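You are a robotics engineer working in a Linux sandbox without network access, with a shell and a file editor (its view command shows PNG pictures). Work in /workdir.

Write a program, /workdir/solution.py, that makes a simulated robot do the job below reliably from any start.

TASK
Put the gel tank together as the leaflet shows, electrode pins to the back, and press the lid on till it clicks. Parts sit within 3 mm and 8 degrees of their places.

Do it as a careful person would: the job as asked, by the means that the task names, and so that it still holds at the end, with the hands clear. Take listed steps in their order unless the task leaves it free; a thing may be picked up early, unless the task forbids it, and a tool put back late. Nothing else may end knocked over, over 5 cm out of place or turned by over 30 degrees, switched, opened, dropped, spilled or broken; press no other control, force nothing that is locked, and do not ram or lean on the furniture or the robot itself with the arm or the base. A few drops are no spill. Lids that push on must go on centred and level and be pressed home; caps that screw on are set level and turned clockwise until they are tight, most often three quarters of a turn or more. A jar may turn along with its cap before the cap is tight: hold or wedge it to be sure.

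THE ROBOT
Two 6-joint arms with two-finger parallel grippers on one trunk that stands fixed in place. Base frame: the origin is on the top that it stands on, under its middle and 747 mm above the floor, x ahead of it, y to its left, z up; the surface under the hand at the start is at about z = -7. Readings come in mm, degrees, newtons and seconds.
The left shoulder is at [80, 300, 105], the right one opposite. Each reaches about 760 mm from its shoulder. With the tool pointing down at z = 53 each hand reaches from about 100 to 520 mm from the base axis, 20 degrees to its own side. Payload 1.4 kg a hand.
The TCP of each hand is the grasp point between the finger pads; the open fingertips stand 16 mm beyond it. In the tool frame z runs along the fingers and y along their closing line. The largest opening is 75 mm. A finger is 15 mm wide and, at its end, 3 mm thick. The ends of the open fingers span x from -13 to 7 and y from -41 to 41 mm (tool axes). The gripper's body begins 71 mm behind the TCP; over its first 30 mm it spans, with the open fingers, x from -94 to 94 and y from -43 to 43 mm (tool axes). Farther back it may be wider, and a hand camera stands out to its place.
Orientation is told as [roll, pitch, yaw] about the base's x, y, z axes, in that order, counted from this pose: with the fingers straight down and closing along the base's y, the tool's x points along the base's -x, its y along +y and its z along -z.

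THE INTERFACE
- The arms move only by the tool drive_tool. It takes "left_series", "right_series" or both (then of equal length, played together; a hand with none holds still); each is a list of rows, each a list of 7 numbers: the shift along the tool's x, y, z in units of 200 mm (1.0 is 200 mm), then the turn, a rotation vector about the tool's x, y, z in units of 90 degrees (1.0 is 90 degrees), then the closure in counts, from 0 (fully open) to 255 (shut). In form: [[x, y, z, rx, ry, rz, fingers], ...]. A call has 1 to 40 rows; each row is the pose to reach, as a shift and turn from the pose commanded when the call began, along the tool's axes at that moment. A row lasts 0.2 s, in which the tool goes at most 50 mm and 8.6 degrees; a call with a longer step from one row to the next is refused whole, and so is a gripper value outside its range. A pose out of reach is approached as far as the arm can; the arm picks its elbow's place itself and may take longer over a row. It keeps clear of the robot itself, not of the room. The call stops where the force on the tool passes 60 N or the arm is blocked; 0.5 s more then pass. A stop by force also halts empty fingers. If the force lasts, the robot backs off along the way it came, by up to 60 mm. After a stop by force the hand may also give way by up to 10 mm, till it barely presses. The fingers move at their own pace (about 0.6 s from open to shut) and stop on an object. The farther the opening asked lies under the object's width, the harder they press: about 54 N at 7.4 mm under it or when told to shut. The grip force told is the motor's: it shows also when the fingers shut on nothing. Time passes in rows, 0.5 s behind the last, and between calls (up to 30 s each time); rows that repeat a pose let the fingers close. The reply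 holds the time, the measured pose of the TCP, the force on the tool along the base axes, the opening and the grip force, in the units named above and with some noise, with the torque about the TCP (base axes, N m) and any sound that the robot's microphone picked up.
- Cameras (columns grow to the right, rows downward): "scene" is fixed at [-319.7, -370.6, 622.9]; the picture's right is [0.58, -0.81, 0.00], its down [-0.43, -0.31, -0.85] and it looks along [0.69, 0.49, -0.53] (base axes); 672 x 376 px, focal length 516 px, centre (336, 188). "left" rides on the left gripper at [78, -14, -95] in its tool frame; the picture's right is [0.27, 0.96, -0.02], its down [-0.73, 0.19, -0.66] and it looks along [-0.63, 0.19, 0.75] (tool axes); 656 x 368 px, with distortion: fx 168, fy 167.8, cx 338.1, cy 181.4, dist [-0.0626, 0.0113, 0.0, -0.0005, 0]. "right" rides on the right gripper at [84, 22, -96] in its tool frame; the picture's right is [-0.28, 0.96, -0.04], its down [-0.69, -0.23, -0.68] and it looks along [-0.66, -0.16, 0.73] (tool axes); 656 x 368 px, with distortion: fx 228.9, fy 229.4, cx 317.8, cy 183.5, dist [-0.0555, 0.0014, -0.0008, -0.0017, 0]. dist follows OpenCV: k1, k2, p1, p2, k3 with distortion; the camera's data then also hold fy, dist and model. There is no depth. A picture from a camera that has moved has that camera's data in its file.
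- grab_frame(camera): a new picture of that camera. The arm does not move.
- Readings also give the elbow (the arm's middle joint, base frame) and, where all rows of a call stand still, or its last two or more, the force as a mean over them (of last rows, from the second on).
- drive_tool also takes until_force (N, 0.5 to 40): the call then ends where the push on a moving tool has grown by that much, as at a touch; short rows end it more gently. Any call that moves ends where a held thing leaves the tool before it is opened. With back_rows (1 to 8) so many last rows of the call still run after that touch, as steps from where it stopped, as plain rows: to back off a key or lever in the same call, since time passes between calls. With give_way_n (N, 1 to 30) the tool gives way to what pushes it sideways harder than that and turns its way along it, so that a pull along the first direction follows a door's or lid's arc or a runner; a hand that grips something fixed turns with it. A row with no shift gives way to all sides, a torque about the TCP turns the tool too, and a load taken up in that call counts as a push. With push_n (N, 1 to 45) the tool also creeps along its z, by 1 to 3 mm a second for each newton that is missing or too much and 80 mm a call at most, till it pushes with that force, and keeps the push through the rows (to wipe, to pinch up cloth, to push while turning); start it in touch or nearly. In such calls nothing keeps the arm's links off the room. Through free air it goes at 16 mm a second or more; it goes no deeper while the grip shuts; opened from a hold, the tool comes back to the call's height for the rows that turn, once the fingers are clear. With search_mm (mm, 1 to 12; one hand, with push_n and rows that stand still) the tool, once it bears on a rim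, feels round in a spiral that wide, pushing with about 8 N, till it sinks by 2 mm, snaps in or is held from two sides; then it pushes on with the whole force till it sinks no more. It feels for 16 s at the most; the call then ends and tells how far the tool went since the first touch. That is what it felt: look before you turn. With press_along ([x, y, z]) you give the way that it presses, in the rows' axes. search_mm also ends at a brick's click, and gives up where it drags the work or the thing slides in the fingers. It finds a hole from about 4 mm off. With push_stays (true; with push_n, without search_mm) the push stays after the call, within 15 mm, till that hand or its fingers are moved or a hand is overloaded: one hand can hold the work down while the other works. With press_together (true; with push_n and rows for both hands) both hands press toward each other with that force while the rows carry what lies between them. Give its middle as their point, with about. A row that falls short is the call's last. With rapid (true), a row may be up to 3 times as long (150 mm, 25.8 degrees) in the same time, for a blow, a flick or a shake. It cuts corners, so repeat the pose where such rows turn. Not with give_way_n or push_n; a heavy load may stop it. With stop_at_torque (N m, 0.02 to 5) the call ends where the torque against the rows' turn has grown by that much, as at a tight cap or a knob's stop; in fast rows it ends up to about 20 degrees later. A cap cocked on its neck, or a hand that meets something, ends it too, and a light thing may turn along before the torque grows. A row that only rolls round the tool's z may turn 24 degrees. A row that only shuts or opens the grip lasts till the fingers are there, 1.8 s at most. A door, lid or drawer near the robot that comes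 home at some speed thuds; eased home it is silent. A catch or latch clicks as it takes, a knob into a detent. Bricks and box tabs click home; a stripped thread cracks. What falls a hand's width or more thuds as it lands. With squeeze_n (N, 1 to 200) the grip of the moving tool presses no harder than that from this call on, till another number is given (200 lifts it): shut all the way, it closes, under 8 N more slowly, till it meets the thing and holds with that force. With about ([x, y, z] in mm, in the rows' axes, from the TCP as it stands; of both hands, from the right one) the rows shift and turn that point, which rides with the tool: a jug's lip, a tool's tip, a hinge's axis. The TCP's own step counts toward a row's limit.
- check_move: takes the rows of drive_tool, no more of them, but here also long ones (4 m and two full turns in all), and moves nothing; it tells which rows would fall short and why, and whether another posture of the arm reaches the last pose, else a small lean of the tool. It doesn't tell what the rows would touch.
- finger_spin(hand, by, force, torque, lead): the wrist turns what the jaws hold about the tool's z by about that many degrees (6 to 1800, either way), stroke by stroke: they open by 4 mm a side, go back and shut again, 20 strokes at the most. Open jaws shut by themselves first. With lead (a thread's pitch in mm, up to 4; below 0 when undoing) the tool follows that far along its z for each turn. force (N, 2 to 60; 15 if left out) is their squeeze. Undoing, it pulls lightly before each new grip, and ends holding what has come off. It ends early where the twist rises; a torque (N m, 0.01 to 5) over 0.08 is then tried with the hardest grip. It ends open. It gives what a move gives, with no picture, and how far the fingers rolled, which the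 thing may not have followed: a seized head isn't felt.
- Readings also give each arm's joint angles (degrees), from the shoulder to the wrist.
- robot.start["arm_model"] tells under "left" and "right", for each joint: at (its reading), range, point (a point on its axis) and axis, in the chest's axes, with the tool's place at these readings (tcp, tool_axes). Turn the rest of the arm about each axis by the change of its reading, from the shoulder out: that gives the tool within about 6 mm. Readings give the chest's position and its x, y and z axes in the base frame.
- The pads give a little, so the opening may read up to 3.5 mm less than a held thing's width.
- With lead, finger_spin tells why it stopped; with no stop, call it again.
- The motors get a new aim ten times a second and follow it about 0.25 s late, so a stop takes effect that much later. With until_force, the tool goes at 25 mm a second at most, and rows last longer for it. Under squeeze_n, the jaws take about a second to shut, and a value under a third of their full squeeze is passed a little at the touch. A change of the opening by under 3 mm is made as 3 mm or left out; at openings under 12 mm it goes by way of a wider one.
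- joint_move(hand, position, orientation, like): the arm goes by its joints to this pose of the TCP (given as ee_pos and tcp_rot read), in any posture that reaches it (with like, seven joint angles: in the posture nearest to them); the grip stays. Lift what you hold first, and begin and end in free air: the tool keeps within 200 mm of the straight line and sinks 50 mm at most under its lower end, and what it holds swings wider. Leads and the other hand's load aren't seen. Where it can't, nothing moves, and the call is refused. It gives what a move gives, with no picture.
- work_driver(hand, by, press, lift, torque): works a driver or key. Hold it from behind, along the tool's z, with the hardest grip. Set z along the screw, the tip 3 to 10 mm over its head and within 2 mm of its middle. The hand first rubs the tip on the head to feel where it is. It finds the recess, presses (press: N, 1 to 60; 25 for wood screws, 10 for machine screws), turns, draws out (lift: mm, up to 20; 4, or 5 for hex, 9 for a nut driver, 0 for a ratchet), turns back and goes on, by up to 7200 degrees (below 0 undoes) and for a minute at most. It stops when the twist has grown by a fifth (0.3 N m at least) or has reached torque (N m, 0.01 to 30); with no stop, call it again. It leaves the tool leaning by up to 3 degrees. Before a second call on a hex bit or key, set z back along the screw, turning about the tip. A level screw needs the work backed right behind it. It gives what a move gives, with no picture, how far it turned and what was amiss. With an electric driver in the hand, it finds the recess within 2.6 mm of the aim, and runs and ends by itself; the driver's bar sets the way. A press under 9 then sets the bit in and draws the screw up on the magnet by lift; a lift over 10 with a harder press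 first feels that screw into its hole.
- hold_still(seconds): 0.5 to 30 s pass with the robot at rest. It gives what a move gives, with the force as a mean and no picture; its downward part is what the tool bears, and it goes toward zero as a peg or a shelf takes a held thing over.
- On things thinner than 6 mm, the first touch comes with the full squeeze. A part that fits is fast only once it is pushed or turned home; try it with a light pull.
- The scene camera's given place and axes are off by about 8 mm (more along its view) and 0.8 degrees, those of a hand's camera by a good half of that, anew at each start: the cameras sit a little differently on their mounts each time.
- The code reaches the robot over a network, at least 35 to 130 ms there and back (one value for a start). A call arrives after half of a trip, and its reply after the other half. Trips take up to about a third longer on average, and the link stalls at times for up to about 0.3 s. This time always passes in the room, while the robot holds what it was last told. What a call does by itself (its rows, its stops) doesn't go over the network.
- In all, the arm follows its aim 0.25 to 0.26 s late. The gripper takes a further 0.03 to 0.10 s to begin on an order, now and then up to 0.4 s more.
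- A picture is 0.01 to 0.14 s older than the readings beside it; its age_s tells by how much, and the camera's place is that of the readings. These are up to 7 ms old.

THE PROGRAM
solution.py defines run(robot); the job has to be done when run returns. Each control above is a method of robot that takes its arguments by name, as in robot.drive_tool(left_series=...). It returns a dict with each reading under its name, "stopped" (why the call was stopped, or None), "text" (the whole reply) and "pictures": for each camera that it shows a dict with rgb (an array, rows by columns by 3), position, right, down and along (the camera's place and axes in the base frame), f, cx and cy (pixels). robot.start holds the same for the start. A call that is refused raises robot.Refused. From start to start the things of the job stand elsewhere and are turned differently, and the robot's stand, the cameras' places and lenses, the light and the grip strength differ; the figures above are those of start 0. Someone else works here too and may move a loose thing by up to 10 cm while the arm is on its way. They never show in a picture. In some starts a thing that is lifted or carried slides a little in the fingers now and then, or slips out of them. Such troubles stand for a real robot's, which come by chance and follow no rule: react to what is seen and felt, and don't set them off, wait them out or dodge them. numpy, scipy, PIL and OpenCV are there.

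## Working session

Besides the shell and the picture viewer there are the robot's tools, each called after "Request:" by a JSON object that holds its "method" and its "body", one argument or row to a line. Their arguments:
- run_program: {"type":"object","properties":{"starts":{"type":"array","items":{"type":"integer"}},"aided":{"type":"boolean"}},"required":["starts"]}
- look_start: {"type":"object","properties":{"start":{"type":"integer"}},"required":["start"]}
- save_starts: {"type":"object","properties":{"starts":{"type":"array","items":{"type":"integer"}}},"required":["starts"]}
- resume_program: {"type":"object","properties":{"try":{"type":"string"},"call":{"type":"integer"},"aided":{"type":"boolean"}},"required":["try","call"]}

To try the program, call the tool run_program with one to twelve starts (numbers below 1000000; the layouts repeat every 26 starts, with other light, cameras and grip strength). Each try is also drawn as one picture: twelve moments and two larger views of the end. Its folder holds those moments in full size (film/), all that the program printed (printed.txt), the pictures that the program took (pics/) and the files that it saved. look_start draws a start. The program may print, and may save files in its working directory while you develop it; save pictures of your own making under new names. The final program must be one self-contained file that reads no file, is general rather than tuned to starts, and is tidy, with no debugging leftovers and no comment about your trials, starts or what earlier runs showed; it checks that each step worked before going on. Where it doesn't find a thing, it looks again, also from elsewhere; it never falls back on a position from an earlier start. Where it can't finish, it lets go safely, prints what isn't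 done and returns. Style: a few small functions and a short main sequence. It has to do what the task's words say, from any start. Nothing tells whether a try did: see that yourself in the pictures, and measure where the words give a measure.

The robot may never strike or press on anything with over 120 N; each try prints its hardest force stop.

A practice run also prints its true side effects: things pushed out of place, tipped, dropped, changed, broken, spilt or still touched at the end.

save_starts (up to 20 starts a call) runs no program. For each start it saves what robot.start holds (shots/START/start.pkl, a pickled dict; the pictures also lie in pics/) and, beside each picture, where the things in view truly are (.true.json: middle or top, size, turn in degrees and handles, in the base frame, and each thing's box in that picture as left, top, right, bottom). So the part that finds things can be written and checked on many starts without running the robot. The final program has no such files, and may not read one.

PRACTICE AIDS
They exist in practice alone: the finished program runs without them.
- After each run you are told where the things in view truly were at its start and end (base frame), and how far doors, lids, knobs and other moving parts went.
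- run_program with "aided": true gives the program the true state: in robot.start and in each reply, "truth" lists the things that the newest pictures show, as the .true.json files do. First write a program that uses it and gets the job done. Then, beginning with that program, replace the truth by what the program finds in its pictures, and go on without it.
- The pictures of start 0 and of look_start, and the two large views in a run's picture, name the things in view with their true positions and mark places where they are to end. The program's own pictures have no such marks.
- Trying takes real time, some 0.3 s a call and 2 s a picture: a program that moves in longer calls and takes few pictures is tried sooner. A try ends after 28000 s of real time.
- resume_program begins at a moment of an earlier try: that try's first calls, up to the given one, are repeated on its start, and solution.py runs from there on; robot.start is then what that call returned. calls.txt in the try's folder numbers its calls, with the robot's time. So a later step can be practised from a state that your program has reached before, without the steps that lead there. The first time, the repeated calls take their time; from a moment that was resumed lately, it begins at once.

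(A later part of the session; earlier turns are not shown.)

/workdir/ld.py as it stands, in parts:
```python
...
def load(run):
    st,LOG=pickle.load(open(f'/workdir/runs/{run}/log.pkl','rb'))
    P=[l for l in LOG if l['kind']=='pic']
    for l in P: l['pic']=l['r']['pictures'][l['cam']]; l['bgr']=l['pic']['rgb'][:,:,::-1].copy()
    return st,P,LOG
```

Request:
{"method": "run_program", "body": {
  "starts": [216,217,218,219,220,221,222,223,224,225,226,233]
}}

```text
start 216: the program ran to its end; ended at 852 s after 478 calls; force stops 0; side effects: none; picture: runs/040_start216/film.png
truly, at the start (base frame, mm): black electrode middle [416.0, -259.0, 43.0], turned 83.0 degrees; red electrode middle [292.0, 88.0, 43.0], turned 72.0 degrees; gel casting tray middle [538.0, 234.0, 20.0], turned -150.0 degrees; casting gate middle [279.0, -190.0, 23.0], turned 84.0 degrees; casting gate middle [279.0, -244.0, 27.0], turned 83.0 degrees; yellow gel comb middle [358.0, 192.0, 28.0], turned -97.0 degrees; green gel comb middle [354.0, 160.0, 28.0], turned -97.0 degrees; orange gel comb middle [361.0, 223.0, 28.0], turned 83.0 degrees; gel tank lid middle [327.0, -344.0, 23.0], turned 174.0 degrees; teal lab t-shirt middle [485.0, 413.0, 43.0], its own corners (two of the hem, then the upper outer ends) [[482.0, 319.0, 3.0], [467.0, 426.0, 1.0], [604.0, 318.0, 11.0], [418.0, 352.0, 1.0]], the middle of its top edge [529.0, 519.0, 4.0], 12% lying open; gel tank middle [357.0, -67.0, 40.0], turned -97.0 degrees; gel tank kit board middle [357.0, -67.0, 16.0], turned -97.0 degrees; gel tank leaflet middle [625.0, -102.0, 132.0], turned -98.0 degrees
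truly, at the end (base frame, mm): black electrode middle [367.0, 21.0, 51.0], turned -97.0 degrees; red electrode middle [348.0, -154.0, 51.0], turned -97.0 degrees; gel casting tray middle [358.0, -66.0, 44.0], turned 84.0 degrees; casting gate middle [363.0, -17.0, 52.0], turned 84.0 degrees; casting gate middle [352.0, -116.0, 52.0], turned 84.0 degrees; yellow gel comb middle [361.0, -42.0, 53.0], turned -96.0 degrees; green gel comb middle [357.0, -66.0, 53.0], turned -96.0 degrees; orange gel comb middle [355.0, -91.0, 53.0], turned 84.0 degrees; gel tank lid middle [357.0, -66.0, 82.0], turned -97.0 degrees; teal lab t-shirt middle [485.0, 413.0, 43.0], its own corners (two of the hem, then the upper outer ends) [[482.0, 319.0, 3.0], [467.0, 426.0, 1.0], [604.0, 318.0, 11.0], [418.0, 352.0, 1.0]], the middle of its top edge [529.0, 519.0, 4.0], 12% lying open; gel tank middle [357.0, -66.0, 40.0], turned -97.0 degrees; gel tank kit board middle [357.0, -67.0, 16.0], turned -97.0 degrees
Trying again: the jaws did not get round the gate.
The tank is together and the lid has clicked.

start 217: the program ran to its end; ended at 737 s after 446 calls; force stops 0; side effects: none; picture: runs/040_start217/film.png
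truly, at the start (base frame, mm): red electrode middle [432.0, -260.0, 45.0], turned 90.0 degrees; gel casting tray middle [446.0, 214.0, 20.0], turned 37.0 degrees; casting gate middle [289.0, -242.0, 28.0], turned 90.0 degrees; casting gate middle [289.0, -278.0, 28.0], turned -90.0 degrees; yellow gel comb middle [318.0, 177.0, 29.0], turned -90.0 degrees; green gel comb middle [318.0, 210.0, 29.0], turned 90.0 degrees; orange gel comb middle [318.0, 145.0, 29.0], turned -90.0 degrees; gel tank lid middle [396.0, -411.0, 22.0], turned -176.0 degrees; teal lab t-shirt middle [419.0, 404.0, 43.0], its own corners (two of the hem, then the upper outer ends) [[428.0, 310.0, 3.0], [400.0, 415.0, 1.0], [548.0, 324.0, 11.0], [360.0, 335.0, 1.0]], the middle of its top edge [451.0, 514.0, 4.0], 12% lying open; gel tank middle [348.0, -88.0, 41.0], turned -90.0 degrees; gel tank kit board middle [348.0, -88.0, 16.0], turned -90.0 degrees; gel tank leaflet middle [618.0, -87.0, 132.0], turned -90.0 degrees
truly, at the end (base frame, mm): black electrode middle [347.0, 3.0, 53.0], turned -90.0 degrees; red electrode middle [348.0, -179.0, 53.0], turned -90.0 degrees; gel casting tray middle [348.0, -88.0, 46.0], turned -90.0 degrees; casting gate middle [349.0, -139.0, 54.0], turned 90.0 degrees; casting gate middle [348.0, -37.0, 54.0], turned -90.0 degrees; yellow gel comb middle [348.0, -63.0, 54.0], turned -90.0 degrees; green gel comb middle [348.0, -89.0, 54.0], turned 90.0 degrees; orange gel comb middle [348.0, -114.0, 54.0], turned -90.0 degrees; gel tank lid middle [348.0, -88.0, 85.0], turned -90.0 degrees; teal lab t-shirt middle [419.0, 404.0, 43.0], its own corners (two of the hem, then the upper outer ends) [[428.0, 311.0, 3.0], [400.0, 415.0, 1.0], [548.0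, 324.0, 12.0], [360.0, 335.0, 1.0]], the middle of its top edge [451.0, 514.0, 4.0], 12% lying open; gel tank middle [348.0, -88.0, 41.0], turned -90.0 degrees; gel tank kit board middle [348.0, -88.0, 16.0], turned -90.0 degrees
The tank is together and the lid has clicked.

start 218: the program ran to its end; ended at 875 s after 503 calls; force stops 0; side effects: none; picture: runs/040_start218/film.png
truly, at the start (base frame, mm): black electrode middle [264.0, 115.0, 38.0], turned 88.0 degrees; red electrode middle [468.0, -182.0, 38.0], turned 97.0 degrees; gel casting tray middle [463.0, 280.0, 14.0], turned 143.0 degrees; casting gate middle [325.0, -181.0, 22.0], turned 97.0 degrees; casting gate middle [329.0, -216.0, 22.0], turned 97.0 degrees; yellow gel comb middle [300.0, 268.0, 22.0], turned 97.0 degrees; green gel comb middle [304.0, 236.0, 22.0], turned 97.0 degrees; orange gel comb middle [308.0, 204.0, 22.0], turned 97.0 degrees; gel tank lid middle [396.0, -339.0, 17.0], turned -5.0 degrees; teal lab t-shirt middle [378.0, 475.0, 37.0], its own corners (two of the hem, then the upper outer ends) [[397.0, 383.0, -3.0], [358.0, 483.0, -5.0], [515.0, 410.0, 5.0], [327.0, 399.0, -6.0]], the middle of its top edge [396.0, 588.0, -2.0], 12% lying open; gel tank middle [365.0, -22.0, 34.0], turned -83.0 degrees; gel tank kit board middle [365.0, -22.0, 10.0], turned -83.0 degrees; gel tank leaflet middle [633.0, 10.0, 126.0], turned -83.0 degrees
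truly, at the end (base frame, mm): black electrode middle [354.0, 67.0, 46.0], turned -83.0 degrees; red electrode middle [375.0, -112.0, 46.0], turned -83.0 degrees; gel casting tray middle [365.0, -22.0, 39.0], turned 97.0 degrees; casting gate middle [371.0, -73.0, 47.0], turned 97.0 degrees; casting gate middle [359.0, 29.0, 47.0], turned 97.0 degrees; yellow gel comb middle [362.0, 3.0, 48.0], turned 97.0 degrees; green gel comb middle [365.0, -22.0, 48.0], turned 97.0 degrees; orange gel comb middle [368.0, -48.0, 48.0], turned 97.0 degrees; gel tank lid middle [365.0, -22.0, 78.0], turned -83.0 degrees; teal lab t-shirt middle [378.0, 475.0, 37.0], its own corners (two of the hem, then the upper outer ends) [[397.0, 383.0, -3.0], [358.0, 483.0, -5.0], [515.0, 410.0, 5.0], [327.0, 399.0, -6.0]], the middle of its top edge [396.0, 588.0, -2.0], 12% lying open; gel tank middle [365.0, -22.0, 34.0], turned -83.0 degrees; gel tank kit board middle [365.0, -22.0, 10.0], turned -83.0 degrees
The tank is together and the lid has clicked.

start 219: the program ran to its end; ended at 766 s after 436 calls; force stops 0; side effects: none; picture: runs/040_start219/film.png
truly, at the start (base frame, mm): red electrode middle [421.0, -190.0, 38.0], turned 91.0 degrees; gel casting tray middle [455.0, 283.0, 15.0], turned -156.0 degrees; casting gate middle [298.0, -156.0, 19.0], turned -90.0 degrees; casting gate middle [287.0, -208.0, 23.0], turned 91.0 degrees; yellow gel comb middle [310.0, 220.0, 23.0], turned -89.0 degrees; green gel comb middle [310.0, 250.0, 23.0], turned -89.0 degrees; orange gel comb middle [311.0, 189.0, 23.0], turned -89.0 degrees; gel tank lid middle [398.0, -381.0, 16.0], turned -27.0 degrees; teal lab t-shirt middle [408.0, 464.0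, 39.0], its own corners (two of the hem, then the upper outer ends) [[417.0, 370.0, -1.0], [389.0, 474.0, -3.0], [538.0, 384.0, 8.0], [349.0, 394.0, -3.0]], the middle of its top edge [439.0, 574.0, 0.0], 12% lying open; gel tank middle [340.0, -29.0, 35.0], turned -89.0 degrees; gel tank kit board middle [340.0, -29.0, 11.0], turned -89.0 degrees; gel tank leaflet middle [605.0, -41.0, 128.0], turned -88.0 degrees
truly, at the end (base frame, mm): black electrode middle [340.0, 56.0, 46.0], turned -89.0 degrees; red electrode middle [341.0, -114.0, 46.0], turned -89.0 degrees; gel casting tray middle [341.0, -28.0, 39.0], turned 91.0 degrees; casting gate middle [340.0, 20.0, 47.0], turned -89.0 degrees; casting gate middle [341.0, -76.0, 47.0], turned 91.0 degrees; yellow gel comb middle [340.0, -4.0, 47.0], turned -89.0 degrees; green gel comb middle [340.0, -28.0, 47.0], turned -89.0 degrees; orange gel comb middle [341.0, -52.0, 47.0], turned -89.0 degrees; gel tank lid middle [340.0, -29.0, 76.0], turned -89.0 degrees; teal lab t-shirt middle [408.0, 464.0, 39.0], its own corners (two of the hem, then the upper outer ends) [[417.0, 370.0, -1.0], [389.0, 474.0, -3.0], [538.0, 384.0, 8.0], [349.0, 394.0, -3.0]], the middle of its top edge [439.0, 574.0, 0.0], 12% lying open; gel tank middle [340.0, -29.0, 35.0], turned -89.0 degrees; gel tank kit board middle [340.0, -29.0, 11.0], turned -89.0 degrees
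The tank is together and the lid has clicked.

start 220: the program ran to its end; ended at 950 s after 548 calls; force stops 0; side effects: none; picture: runs/040_start220/film.png
truly, at the start (base frame, mm): black electrode middle [426.0, -297.0, 43.0], turned 86.0 degrees; red electrode middle [283.0, 62.0, 43.0], turned 86.0 degrees; gel casting tray middle [504.0, 193.0, 18.0], turned -147.0 degrees; casting gate middle [284.0, -269.0, 26.0], turned 86.0 degrees; casting gate middle [281.0, -305.0, 26.0], turned 86.0 degrees; yellow gel comb middle [342.0, 119.0, 27.0], turned 86.0 degrees; green gel comb middle [344.0, 151.0, 27.0], turned 86.0 degrees; orange gel comb middle [347.0, 184.0, 27.0], turned 86.0 degrees; gel tank lid middle [321.0, -463.0, 20.0], turned 4.0 degrees; teal lab t-shirt middle [463.0, 367.0, 41.0], its own corners (two of the hem, then the upper outer ends) [[464.0, 273.0, 1.0], [445.0, 379.0, -1.0], [585.0, 278.0, 9.0], [398.0, 303.0, -2.0]], the middle of its top edge [503.0, 475.0, 1.0], 12% lying open; gel tank middle [355.0, -118.0, 39.0], turned -94.0 degrees; gel tank kit board middle [355.0, -118.0, 14.0], turned -94.0 degrees; gel tank leaflet middle [624.0, -138.0, 130.0], turned -94.0 degrees
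truly, at the end (base frame, mm): black electrode middle [361.0, -27.0, 51.0], turned -94.0 degrees; red electrode middle [348.0, -209.0, 51.0], turned -94.0 degrees; gel casting tray middle [354.0, -118.0, 44.0], turned 86.0 degrees; casting gate middle [358.0, -67.0, 52.0], turned 86.0 degrees; casting gate middle [350.0, -169.0, 52.0], turned 86.0 degrees; yellow gel comb middle [356.0, -92.0, 52.0], turned 86.0 degrees; green gel comb middle [354.0, -118.0, 52.0], turned 86.0 degrees; orange gel comb middle [352.0, -144.0, 52.0], turned 86.0 degrees; gel tank lid middle [355.0, -118.0, 83.0], turned -94.0 degrees; teal lab t-shirt middle [463.0, 367.0, 41.0], its own corners (two of the hem, then the upper outer ends) [[464.0, 273.0, 1.0], [445.0, 379.0, -1.0], [585.0, 278.0, 9.0], [398.0, 303.0, -2.0]], the middle of its top edge [503.0, 475.0, 1.0], 12% lying open; gel tank middle [355.0, -118.0, 39.0], turned -94.0 degrees; gel tank kit board middle [355.0, -118.0, 14.0], turned -94.0 degrees
Trying again: the gate is not where it was.
The tank is together and the lid has clicked.

start 221: the program ran to its end; ended at 826 s after 480 calls; force stops 0; side effects: none; picture: runs/040_start221/film.png
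truly, at the start (base frame, mm): black electrode middle [439.0, -189.0, 43.0], turned 97.0 degrees; red electrode middle [259.0, 129.0, 43.0], turned 91.0 degrees; gel casting tray middle [412.0, 197.0, 19.0], turned 102.0 degrees; casting gate middle [289.0, -192.0, 27.0], turned 91.0 degrees; casting gate middle [289.0, -227.0, 27.0], turned 91.0 degrees; yellow gel comb middle [312.0, 189.0, 27.0], turned 91.0 degrees; green gel comb middle [311.0, 253.0, 27.0], turned -89.0 degrees; orange gel comb middle [311.0, 221.0, 27.0], turned -89.0 degrees; gel tank lid middle [386.0, -370.0, 22.0], turned -131.0 degrees; teal lab t-shirt middle [409.0, 454.0, 42.0], its own corners (two of the hem, then the upper outer ends) [[418.0, 360.0, 2.0], [390.0, 464.0, 0.0], [539.0, 375.0, 10.0], [350.0, 384.0, -1.0]], the middle of its top edge [439.0, 564.0, 3.0], 12% lying open; gel tank middle [344.0, -39.0, 39.0], turned -89.0 degrees; gel tank kit board middle [344.0, -39.0, 15.0], turned -89.0 degrees; gel tank leaflet middle [616.0, -57.0, 131.0], turned -91.0 degrees
truly, at the end (base frame, mm): black electrode middle [343.0, 50.0, 51.0], turned -89.0 degrees; red electrode middle [346.0, -128.0, 51.0], turned -89.0 degrees; gel casting tray middle [345.0, -39.0, 44.0], turned 91.0 degrees; casting gate middle [346.0, -89.0, 52.0], turned 91.0 degrees; casting gate middle [344.0, 11.0, 52.0], turned 91.0 degrees; yellow gel comb middle [344.0, -14.0, 52.0], turned 91.0 degrees; green gel comb middle [345.0, -39.0, 52.0], turned -88.0 degrees; orange gel comb middle [345.0, -64.0, 52.0], turned -88.0 degrees; gel tank lid middle [344.0, -39.0, 82.0], turned -89.0 degrees; teal lab t-shirt middle [409.0, 454.0, 42.0], its own corners (two of the hem, then the upper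 outer ends) [[418.0, 360.0, 2.0], [390.0, 464.0, 0.0], [539.0, 375.0, 10.0], [350.0, 384.0, -1.0]], the middle of its top edge [439.0, 564.0, 3.0], 12% lying open; gel tank middle [344.0, -39.0, 39.0], turned -89.0 degrees; gel tank kit board middle [344.0, -39.0, 15.0], turned -89.0 degrees
The tank is together and the lid has clicked.

start 222: the program ran to its end; ended at 818 s after 492 calls; force stops 0; side effects: none; picture: runs/040_start222/film.png
truly, at the start (base frame, mm): black electrode middle [272.0, 82.0, 44.0], turned 78.0 degrees; red electrode middle [415.0, -299.0, 44.0], turned 86.0 degrees; gel casting tray middle [418.0, 159.0, 19.0], turned 92.0 degrees; casting gate middle [272.0, -272.0, 27.0], turned 86.0 degrees; casting gate middle [270.0, -307.0, 27.0], turned 86.0 degrees; yellow gel comb middle [329.0, 115.0, 27.0], turned 86.0 degrees; green gel comb middle [331.0, 148.0, 27.0], turned 86.0 degrees; orange gel comb middle [334.0, 180.0, 27.0], turned 86.0 degrees; gel tank lid middle [364.0, -454.0, 22.0], turned 30.0 degrees; teal lab t-shirt middle [449.0, 365.0, 42.0], its own corners (two of the hem, then the upper outer ends) [[450.0, 271.0, 1.0], [431.0, 377.0, 0.0], [572.0, 276.0, 10.0], [385.0, 301.0, -1.0]], the middle of its top edge [488.0, 473.0, 2.0], 12% lying open; gel tank middle [343.0, -121.0, 40.0], turned -94.0 degrees; gel tank kit board middle [343.0, -121.0, 15.0], turned -94.0 degrees; gel tank leaflet middle [614.0, -133.0, 131.0], turned -92.0 degrees
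truly, at the end (base frame, mm): black electrode middle [349.0, -30.0, 52.0], turned -94.0 degrees; red electrode middle [336.0, -212.0, 52.0], turned -94.0 degrees; gel casting tray middle [342.0, -121.0, 45.0], turned 86.0 degrees; casting gate middle [338.0, -173.0, 53.0], turned 86.0 degrees; casting gate middle [346.0, -70.0, 53.0], turned 86.0 degrees; yellow gel comb middle [344.0, -95.0, 53.0], turned 86.0 degrees; green gel comb middle [342.0, -121.0, 53.0], turned 86.0 degrees; orange gel comb middle [340.0, -147.0, 53.0], turned 86.0 degrees; gel tank lid middle [343.0, -121.0, 84.0], turned -94.0 degrees; teal lab t-shirt middle [449.0, 365.0, 42.0], its own corners (two of the hem, then the upper outer ends) [[451.0, 271.0, 2.0], [431.0, 377.0, 0.0], [572.0, 276.0, 10.0], [385.0, 301.0, -1.0]], the middle of its top edge [488.0, 473.0, 2.0], 12% lying open; gel tank middle [343.0, -121.0, 40.0], turned -94.0 degrees; gel tank kit board middle [343.0, -121.0, 15.0], turned -94.0 degrees
The tank is together and the lid has clicked.

start 223: the program ran to its end; ended at 782 s after 456 calls; force stops 0; side effects: none; picture: runs/040_start223/film.png
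truly, at the start (base frame, mm): black electrode middle [254.0, 68.0, 35.0], turned 88.0 degrees; red electrode middle [409.0, -282.0, 35.0], turned 88.0 degrees; gel casting tray middle [423.0, 157.0, 11.0], turned -115.0 degrees; casting gate middle [267.0, -259.0, 19.0], turned 88.0 degrees; casting gate middle [266.0, -295.0, 19.0], turned 88.0 degrees; yellow gel comb middle [310.0, 126.0, 19.0], turned 88.0 degrees; green gel comb middle [313.0, 191.0, 19.0], turned 88.0 degrees; orange gel comb middle [311.0, 159.0, 19.0], turned 88.0 degrees; gel tank lid middle [361.0, -425.0, 14.0], turned -101.0 degrees; teal lab t-shirt middle [421.0, 382.0, 33.0], its own corners (two of the hem, then the upper outer ends) [[426.0, 288.0, -6.0], [403.0, 393.0, -8.0], [547.0, 297.0, 2.0], [359.0, 315.0, -9.0]], the middle of its top edge [457.0, 491.0, -5.0], 12% lying open; gel tank middle [332.0, -107.0, 32.0], turned -92.0 degrees; gel tank kit board middle [332.0, -107.0, 7.0], turned -92.0 degrees; gel tank leaflet middle [603.0, -120.0, 123.0], turned -91.0 degrees
truly, at the end (base frame, mm): black electrode middle [339.0, -9.0, 43.0], turned -92.0 degrees; red electrode middle [332.0, -189.0, 43.0], turned -92.0 degrees; gel casting tray middle [335.0, -98.0, 36.0], turned 88.0 degrees; casting gate middle [333.0, -149.0, 44.0], turned 87.0 degrees; casting gate middle [338.0, -47.0, 44.0], turned 88.0 degrees; yellow gel comb middle [336.0, -73.0, 45.0], turned 88.0 degrees; green gel comb middle [335.0, -98.0, 45.0], turned 88.0 degrees; orange gel comb middle [334.0, -124.0, 45.0], turned 88.0 degrees; gel tank lid middle [335.0, -99.0, 75.0], turned -92.0 degrees; teal lab t-shirt middle [421.0, 382.0, 34.0], its own corners (two of the hem, then the upper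 outer ends) [[426.0, 288.0, -6.0], [403.0, 393.0, -8.0], [547.0, 297.0, 2.0], [359.0, 315.0, -9.0]], the middle of its top edge [457.0, 491.0, -6.0], 12% lying open; gel tank middle [335.0, -99.0, 32.0], turned -92.0 degrees; gel tank kit board middle [335.0, -99.0, 7.0], turned -92.0 degrees
The tank is together and the lid has clicked.

start 224: the program ran to its end; ended at 815 s after 473 calls; force stops 0; side effects: none; picture: runs/040_start224/film.png
truly, at the start (base frame, mm): black electrode middle [283.0, 118.0, 35.0], turned -91.0 degrees; red electrode middle [432.0, -189.0, 35.0], turned -83.0 degrees; gel casting tray middle [494.0, 282.0, 9.0], turned 179.0 degrees; casting gate middle [299.0, -190.0, 19.0], turned 89.0 degrees; casting gate middle [293.0, -241.0, 15.0], turned 87.0 degrees; yellow gel comb middle [335.0, 174.0, 20.0], turned 89.0 degrees; green gel comb middle [336.0, 235.0, 20.0], turned 89.0 degrees; orange gel comb middle [336.0, 205.0, 20.0], turned 89.0 degrees; gel tank lid middle [361.0, -312.0, 15.0], turned 176.0 degrees; teal lab t-shirt middle [441.0, 445.0, 36.0], its own corners (two of the hem, then the upper outer ends) [[447.0, 351.0, -4.0], [422.0, 456.0, -6.0], [568.0, 361.0, 4.0], [380.0, 377.0, -7.0]], the middle of its top edge [475.0, 554.0, -3.0], 12% lying open; gel tank middle [358.0, -45.0, 31.0], turned -91.0 degrees; gel tank kit board middle [358.0, -45.0, 8.0], turned -91.0 degrees; gel tank leaflet middle [621.0, -44.0, 125.0], turned -92.0 degrees
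truly, at the end (base frame, mm): black electrode middle [360.0, 40.0, 42.0], turned -91.0 degrees; red electrode middle [356.0, -130.0, 42.0], turned -91.0 degrees; gel casting tray middle [358.0, -45.0, 36.0], turned 89.0 degrees; casting gate middle [357.0, -94.0, 43.0], turned 88.0 degrees; casting gate middle [359.0, 3.0, 43.0], turned 89.0 degrees; yellow gel comb middle [358.0, -21.0, 44.0], turned 89.0 degrees; green gel comb middle [358.0, -46.0, 44.0], turned 89.0 degrees; orange gel comb middle [357.0, -70.0, 44.0], turned 89.0 degrees; gel tank lid middle [358.0, -45.0, 72.0], turned -91.0 degrees; teal lab t-shirt middle [441.0, 445.0, 36.0], its own corners (two of the hem, then the upper outer ends) [[447.0, 351.0, -4.0], [422.0, 456.0, -6.0], [568.0, 361.0, 4.0], [380.0, 377.0, -7.0]], the middle of its top edge [475.0, 554.0, -3.0], 12% lying open; gel tank middle [358.0, -45.0, 31.0], turned -91.0 degrees; gel tank kit board middle [358.0, -45.0, 8.0], turned -91.0 degrees
Trying again: the lid is not where it was.
The tank is together and the lid has clicked.

start 225: the program ran to its end; ended at 877 s after 500 calls; force stops 0; side effects: none; picture: runs/040_start225/film.png
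truly, at the start (base frame, mm): black electrode middle [446.0, -165.0, 40.0], turned 91.0 degrees; red electrode middle [275.0, 184.0, 40.0], turned 106.0 degrees; gel casting tray middle [464.0, 283.0, 17.0], turned -30.0 degrees; casting gate middle [309.0, -149.0, 24.0], turned 91.0 degrees; casting gate middle [296.0, -209.0, 20.0], turned 86.0 degrees; yellow gel comb middle [334.0, 221.0, 25.0], turned 91.0 degrees; green gel comb middle [333.0, 283.0, 25.0], turned 91.0 degrees; orange gel comb middle [334.0, 252.0, 25.0], turned 91.0 degrees; gel tank lid middle [365.0, -297.0, 20.0], turned -4.0 degrees; teal lab t-shirt middle [432.0, 491.0, 41.0], its own corners (two of the hem, then the upper outer ends) [[441.0, 398.0, 0.0], [413.0, 502.0, -2.0], [562.0, 412.0, 9.0], [373.0, 422.0, -2.0]], the middle of its top edge [463.0, 602.0, 1.0], 12% lying open; gel tank middle [364.0, -1.0, 36.0], turned -89.0 degrees; gel tank kit board middle [364.0, -1.0, 13.0], turned -89.0 degrees; gel tank leaflet middle [629.0, -59.0, 130.0], turned -89.0 degrees
truly, at the end (base frame, mm): black electrode middle [364.0, 85.0, 48.0], turned -89.0 degrees; red electrode middle [365.0, -87.0, 48.0], turned -90.0 degrees; gel casting tray middle [365.0, -1.0, 41.0], turned -89.0 degrees; casting gate middle [366.0, -49.0, 49.0], turned 90.0 degrees; casting gate middle [364.0, 48.0, 49.0], turned -89.0 degrees; yellow gel comb middle [365.0, 24.0, 49.0], turned 91.0 degrees; green gel comb middle [365.0, -1.0, 49.0], turned 91.0 degrees; orange gel comb middle [365.0, -25.0, 49.0], turned 91.0 degrees; gel tank lid middle [364.0, -1.0, 78.0], turned -89.0 degrees; teal lab t-shirt middle [432.0, 491.0, 41.0], its own corners (two of the hem, then the upper outer ends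) [[441.0, 398.0, 0.0], [413.0, 502.0, -2.0], [562.0, 412.0, 9.0], [373.0, 422.0, -2.0]], the middle of its top edge [463.0, 602.0, 1.0], 12% lying open; gel tank middle [364.0, -1.0, 36.0], turned -89.0 degrees; gel tank kit board middle [364.0, -1.0, 13.0], turned -89.0 degrees
The tank is together and the lid has clicked.

start 226: the program ran to its end; ended at 818 s after 466 calls; force stops 0; side effects: none; picture: runs/040_start226/film.png
truly, at the start (base frame, mm): black electrode middle [429.0, -232.0, 37.0], turned 84.0 degrees; red electrode middle [297.0, 131.0, 37.0], turned 84.0 degrees; gel casting tray middle [503.0, 260.0, 12.0], turned -98.0 degrees; casting gate middle [288.0, -199.0, 20.0], turned 84.0 degrees; casting gate middle [284.0, -235.0, 20.0], turned 84.0 degrees; yellow gel comb middle [358.0, 187.0, 21.0], turned 84.0 degrees; green gel comb middle [364.0, 252.0, 21.0], turned 84.0 degrees; orange gel comb middle [361.0, 219.0, 21.0], turned 84.0 degrees; gel tank lid middle [293.0, -357.0, 16.0], turned 157.0 degrees; teal lab t-shirt middle [486.0, 432.0, 35.0], its own corners (two of the hem, then the upper outer ends) [[484.0, 337.0, -5.0], [468.0, 444.0, -7.0], [606.0, 338.0, 3.0], [419.0, 369.0, -8.0]], the middle of its top edge [529.0, 538.0, -4.0], 12% lying open; gel tank middle [363.0, -50.0, 33.0], turned -96.0 degrees; gel tank kit board middle [363.0, -50.0, 8.0], turned -96.0 degrees; gel tank leaflet middle [626.0, -113.0, 124.0], turned -96.0 degrees
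truly, at the end (base frame, mm): black electrode middle [373.0, 40.0, 45.0], turned -96.0 degrees; red electrode middle [354.0, -141.0, 45.0], turned -96.0 degrees; gel casting tray middle [363.0, -50.0, 38.0], turned 84.0 degrees; casting gate middle [358.0, -102.0, 46.0], turned 84.0 degrees; casting gate middle [368.0, 1.0, 46.0], turned 84.0 degrees; yellow gel comb middle [365.0, -25.0, 47.0], turned 85.0 degrees; green gel comb middle [363.0, -51.0, 47.0], turned 85.0 degrees; orange gel comb middle [361.0, -76.0, 47.0], turned 85.0 degrees; gel tank lid middle [363.0, -50.0, 77.0], turned -96.0 degrees; teal lab t-shirt middle [486.0, 432.0, 35.0], its own corners (two of the hem, then the upper outer ends) [[484.0, 337.0, -5.0], [468.0, 444.0, -7.0], [606.0, 338.0, 3.0], [419.0, 369.0, -8.0]], the middle of its top edge [529.0, 538.0, -4.0], 12% lying open; gel tank middle [363.0, -50.0, 33.0], turned -96.0 degrees; gel tank kit board middle [363.0, -50.0, 8.0], turned -96.0 degrees
The tank is together and the lid has clicked.

start 233: the program ran to its end; ended at 889 s after 535 calls; force stops 0; side effects: none; picture: runs/040_start233/film.png
truly, at the start (base frame, mm): black electrode middle [458.0, -162.0, 37.0], turned 95.0 degrees; red electrode middle [289.0, 155.0, 37.0], turned 87.0 degrees; gel casting tray middle [451.0, 302.0, 13.0], turned 116.0 degrees; casting gate middle [305.0, -112.0, 17.0], turned 78.0 degrees; casting gate middle [325.0, -164.0, 21.0], turned 92.0 degrees; yellow gel comb middle [335.0, 277.0, 22.0], turned 92.0 degrees; green gel comb middle [333.0, 308.0, 22.0], turned 92.0 degrees; orange gel comb middle [336.0, 245.0, 22.0], turned 92.0 degrees; gel tank lid middle [372.0, -264.0, 17.0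], turned -178.0 degrees; teal lab t-shirt middle [425.0, 516.0, 37.0], its own corners (two of the hem, then the upper outer ends) [[437.0, 423.0, -3.0], [406.0, 526.0, -5.0], [557.0, 442.0, 5.0], [369.0, 445.0, -6.0]], the middle of its top edge [452.0, 628.0, -2.0], 12% lying open; gel tank middle [374.0, 22.0, 33.0], turned -88.0 degrees; gel tank kit board middle [374.0, 22.0, 9.0], turned -88.0 degrees; gel tank leaflet middle [644.0, 34.0, 126.0], turned -88.0 degrees
truly, at the end (base frame, mm): black electrode middle [370.0, 109.0, 45.0], turned -88.0 degrees; red electrode middle [378.0, -65.0, 45.0], turned -88.0 degrees; gel casting tray middle [374.0, 21.0, 38.0], turned 93.0 degrees; casting gate middle [372.0, 71.0, 46.0], turned 93.0 degrees; casting gate middle [377.0, -28.0, 46.0], turned 93.0 degrees; yellow gel comb middle [373.0, 46.0, 46.0], turned 92.0 degrees; green gel comb middle [374.0, 21.0, 46.0], turned 93.0 degrees; orange gel comb middle [375.0, -3.0, 46.0], turned 93.0 degrees; gel tank lid middle [374.0, 22.0, 76.0], turned -87.0 degrees; teal lab t-shirt middle [425.0, 516.0, 37.0], its own corners (two of the hem, then the upper outer ends) [[437.0, 423.0, -3.0], [406.0, 526.0, -5.0], [557.0, 442.0, 5.0], [369.0, 445.0, -6.0]], the middle of its top edge [452.0, 628.0, -2.0], 12% lying open; gel tank middle [374.0, 22.0, 33.0], turned -88.0 degrees; gel tank kit board middle [374.0, 22.0, 9.0], turned -88.0 degrees
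Trying again: the lid is not where it was.
The tank is together and the lid has clicked.
```

```bash
cd /workdir; ls runs/040_start223 runs/040_start223/film; ls runs/040_start223/pics | head -8; ls runs/040_start223/pics | wc -l; sed -n '1,6p;100,104p' runs/040_start223/calls.txt | cut -c1-300
```

```text
runs/040_start223:
calls.txt
film
film.png
pics
printed.txt
solution.py

runs/040_start223/film:
00_0s.png
01_28s.png
02_70s.png
03_100s.png
04_143s.png
05_187s.png
06_247s.png
07_312s.png
08_392s.png
09_487s.png
10_642s.png
11_782s.png
000_left.json
000_left.png
000_right.json
000_right.png
000_scene.json
000_scene.png
004_left.json
004_left.png
324
1 1.0 s drive_tool
2 2.0 s drive_tool
3 3.6 s drive_tool
4 3.7 s grab_frame
5 6.0 s drive_tool
6 6.1 s grab_frame
100 198.6 s drive_tool
101 198.7 s grab_frame
102 200.5 s drive_tool
103 201.7 s drive_tool
104 204.9 s drive_tool
```

View /workdir/runs/040_start223/film.png

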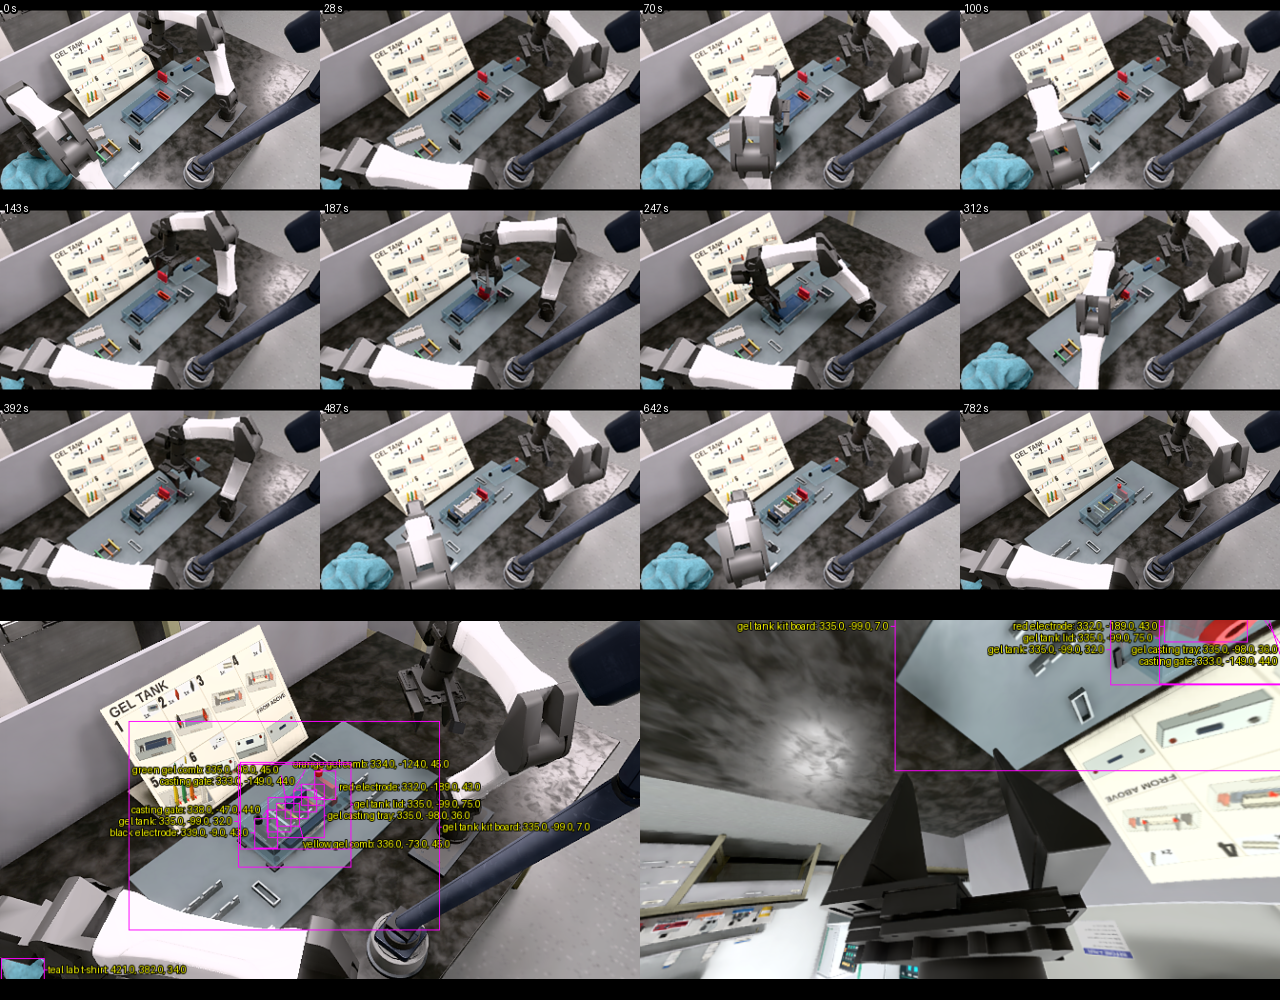

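```bash
cd /workdir && python3 - <<'E'
import cv2,glob,numpy as np
fs=sorted(glob.glob('runs/040_start223/film/*.png'))
im=[cv2.imread(f) for f in fs]; print(im[0].shape)
H,W=im[0].shape[:2]; s=W/640
last=cv2.cvtColor(im[-1],cv2.COLOR_BGR2GRAY)
for name,(x,y) in dict(far=(347,106),holder=(265,272),edge=(436,160)).items():
    x,y=int(x*s),int(y*s); r=int(14*s); t=last[y-r:y+r,x-r:x+r]; out=[]
    for f,i in zip(fs,im):
        g=cv2.cvtColor(i,cv2.COLOR_BGR2GRAY)[y-r-12:y+r+12,x-r-12:x+r+12]
        m=cv2.matchTemplate(g,t,cv2.TM_CCOEFF_NORMED); _,v,_,l=cv2.minMaxLoc(m)
        out.append(f"{f.split('_')[-1][:-4]}:{l[0]-12},{l[1]-12}({v:.2f})")
    print(name,' '.join(out))
rows=[]
for d in sorted(glob.glob('runs/040_*')):
    i=cv2.imread(sorted(glob.glob(d+'/film/*.png'))[-1]); s=i.shape[1]/640
    c=i[int(20*s):int(240*s),int(60*s):int(360*s)]
    c=cv2.resize(c,(450,330),interpolation=cv2.INTER_CUBIC); cv2.putText(c,d[-3:],(5,20),0,0.7,(0,0,255),2); rows.append(c)
cv2.imwrite('/tmp/leaf40.png',np.vstack([np.hstack(rows[k:k+4]) for k in (0,4,8)]))
E
```

```text
(400, 640, 3)
far 0s:-5,8(0.58) 28s:0,0(0.97) 70s:0,0(0.98) 100s:0,0(0.98) 143s:3,4(0.50) 187s:0,-1(0.60) 247s:-12,12(-0.10) 312s:0,0(0.97) 392s:12,-2(0.32) 487s:0,0(0.98) 642s:0,0(0.98) 782s:0,0(1.00)
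holder 0s:2,-12(0.46) 28s:3,-12(0.44) 70s:-6,4(0.27) 100s:1,-8(0.37) 143s:3,-12(0.46) 187s:3,-12(0.45) 247s:4,-2(0.87) 312s:10,3(0.49) 392s:4,-2(0.90) 487s:0,0(0.92) 642s:0,0(0.88) 782s:0,0(1.00)
edge 0s:-12,-9(0.09) 28s:0,-3(0.94) 70s:0,-3(0.93) 100s:0,-3(0.93) 143s:-12,-9(0.42) 187s:-4,-5(0.84) 247s:12,-8(0.75) 312s:0,-3(0.93) 392s:-2,-4(0.86) 487s:0,0(0.98) 642s:0,0(0.98) 782s:0,0(1.00)
```

View /tmp/leaf40.png

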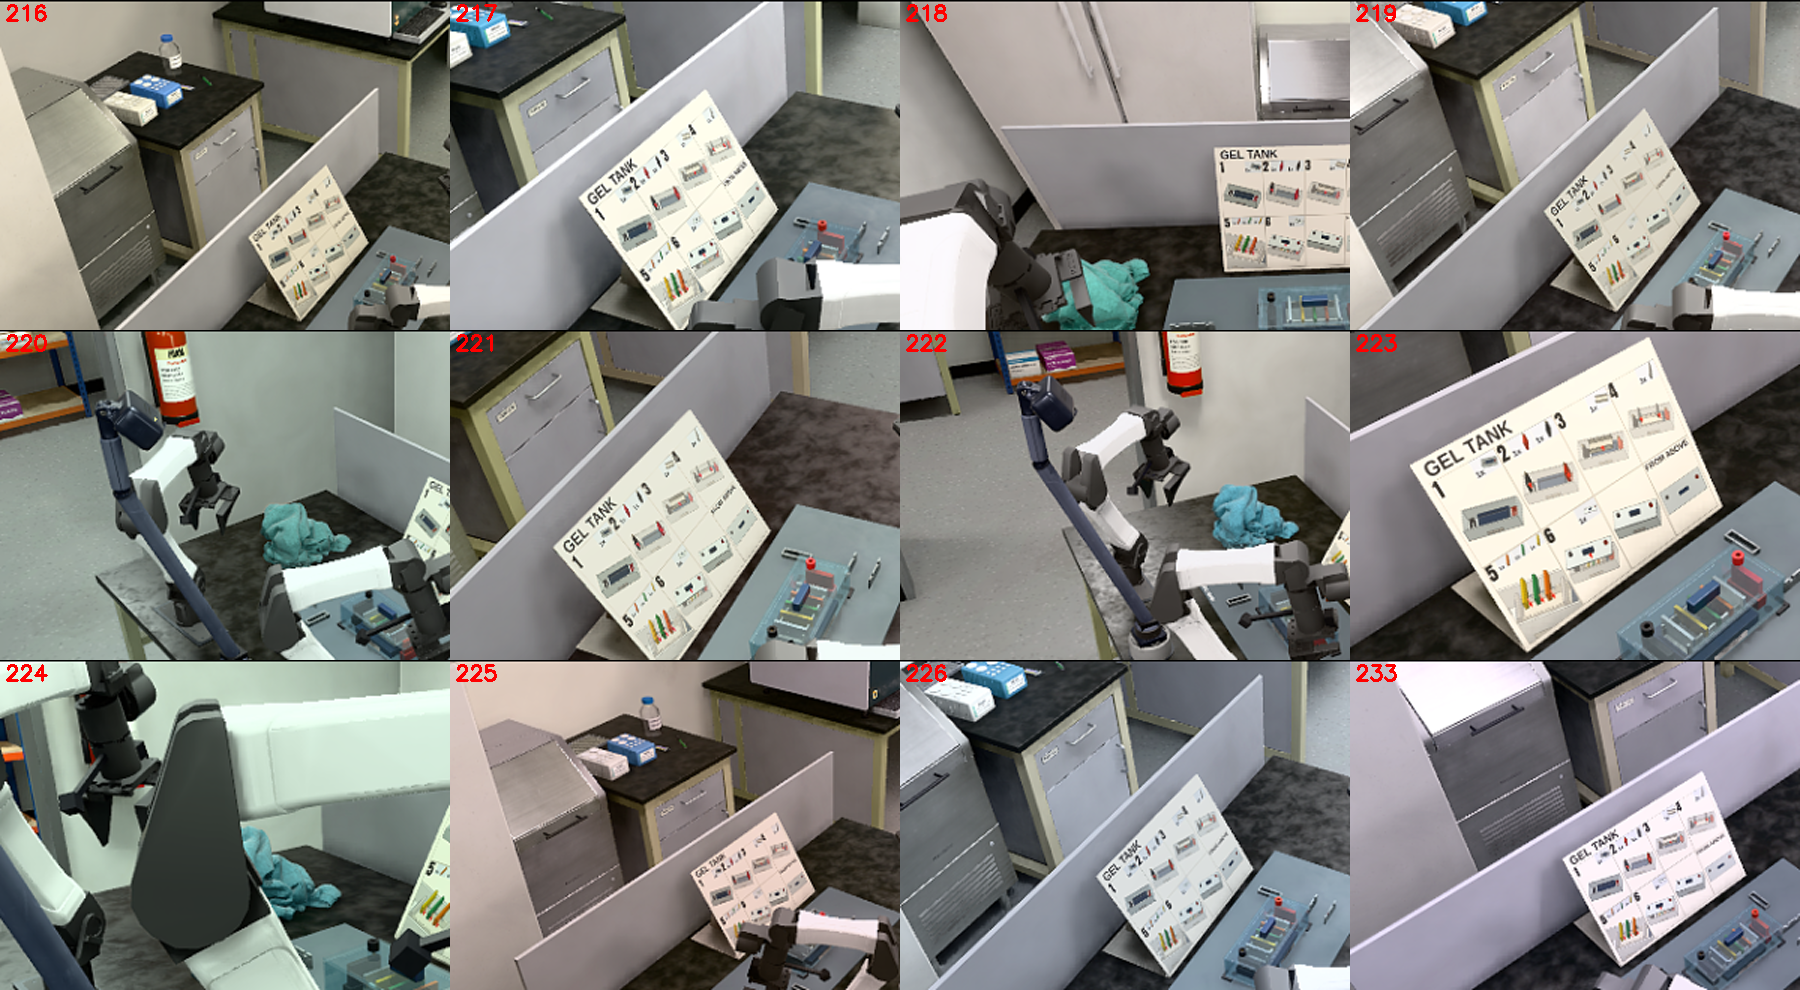

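```bash
cd /workdir && python3 - <<'E'
import cv2,glob,numpy as np,json
d='runs/040_start223'
calls=[l.split() for l in open(d+'/calls.txt')]
sel=[(int(c[0]),float(c[1])) for c in calls if c[-1]=='grab_frame' and 380<float(c[1])<480]
ims=[]
for n,t in sel:
    f=glob.glob(f'{d}/pics/{n:03d}_*.png')
    if not f: continue
    j=json.load(open(f[0][:-3]+'json')); print(n,t,f[0][-9:-4],np.round(j['position']),np.round(j['along'],2))
    i=cv2.resize(cv2.imread(f[0]),(440,247)); cv2.putText(i,f'{n} {t:.0f}s',(5,20),0,0.6,(0,0,255),2); ims.append(i)
ims=ims[:20]
while len(ims)%4: ims.append(0*ims[0])
cv2.imwrite('/tmp/g223.png',np.vstack([np.hstack(ims[k:k+4]) for k in range(0,len(ims),4)]))
E
```

```text
219 392.1 right [ 184. -269.  123.] [ 0.67 -0.21 -0.71]
231 408.5 right [253. -35. 184.] [ 0.66 -0.15 -0.74]
246 435.1 right [245. -11. 208.] [ 0.64 -0.36 -0.68]
248 438.6 right [ 248. -110.  206.] [ 0.66  0.38 -0.64]
250 442.1 right [ 342. -192.  202.] [-0.01  0.87 -0.49]
262 459.1 right [ 188. -209.  124.] [ 0.65 -0.36 -0.67]
```

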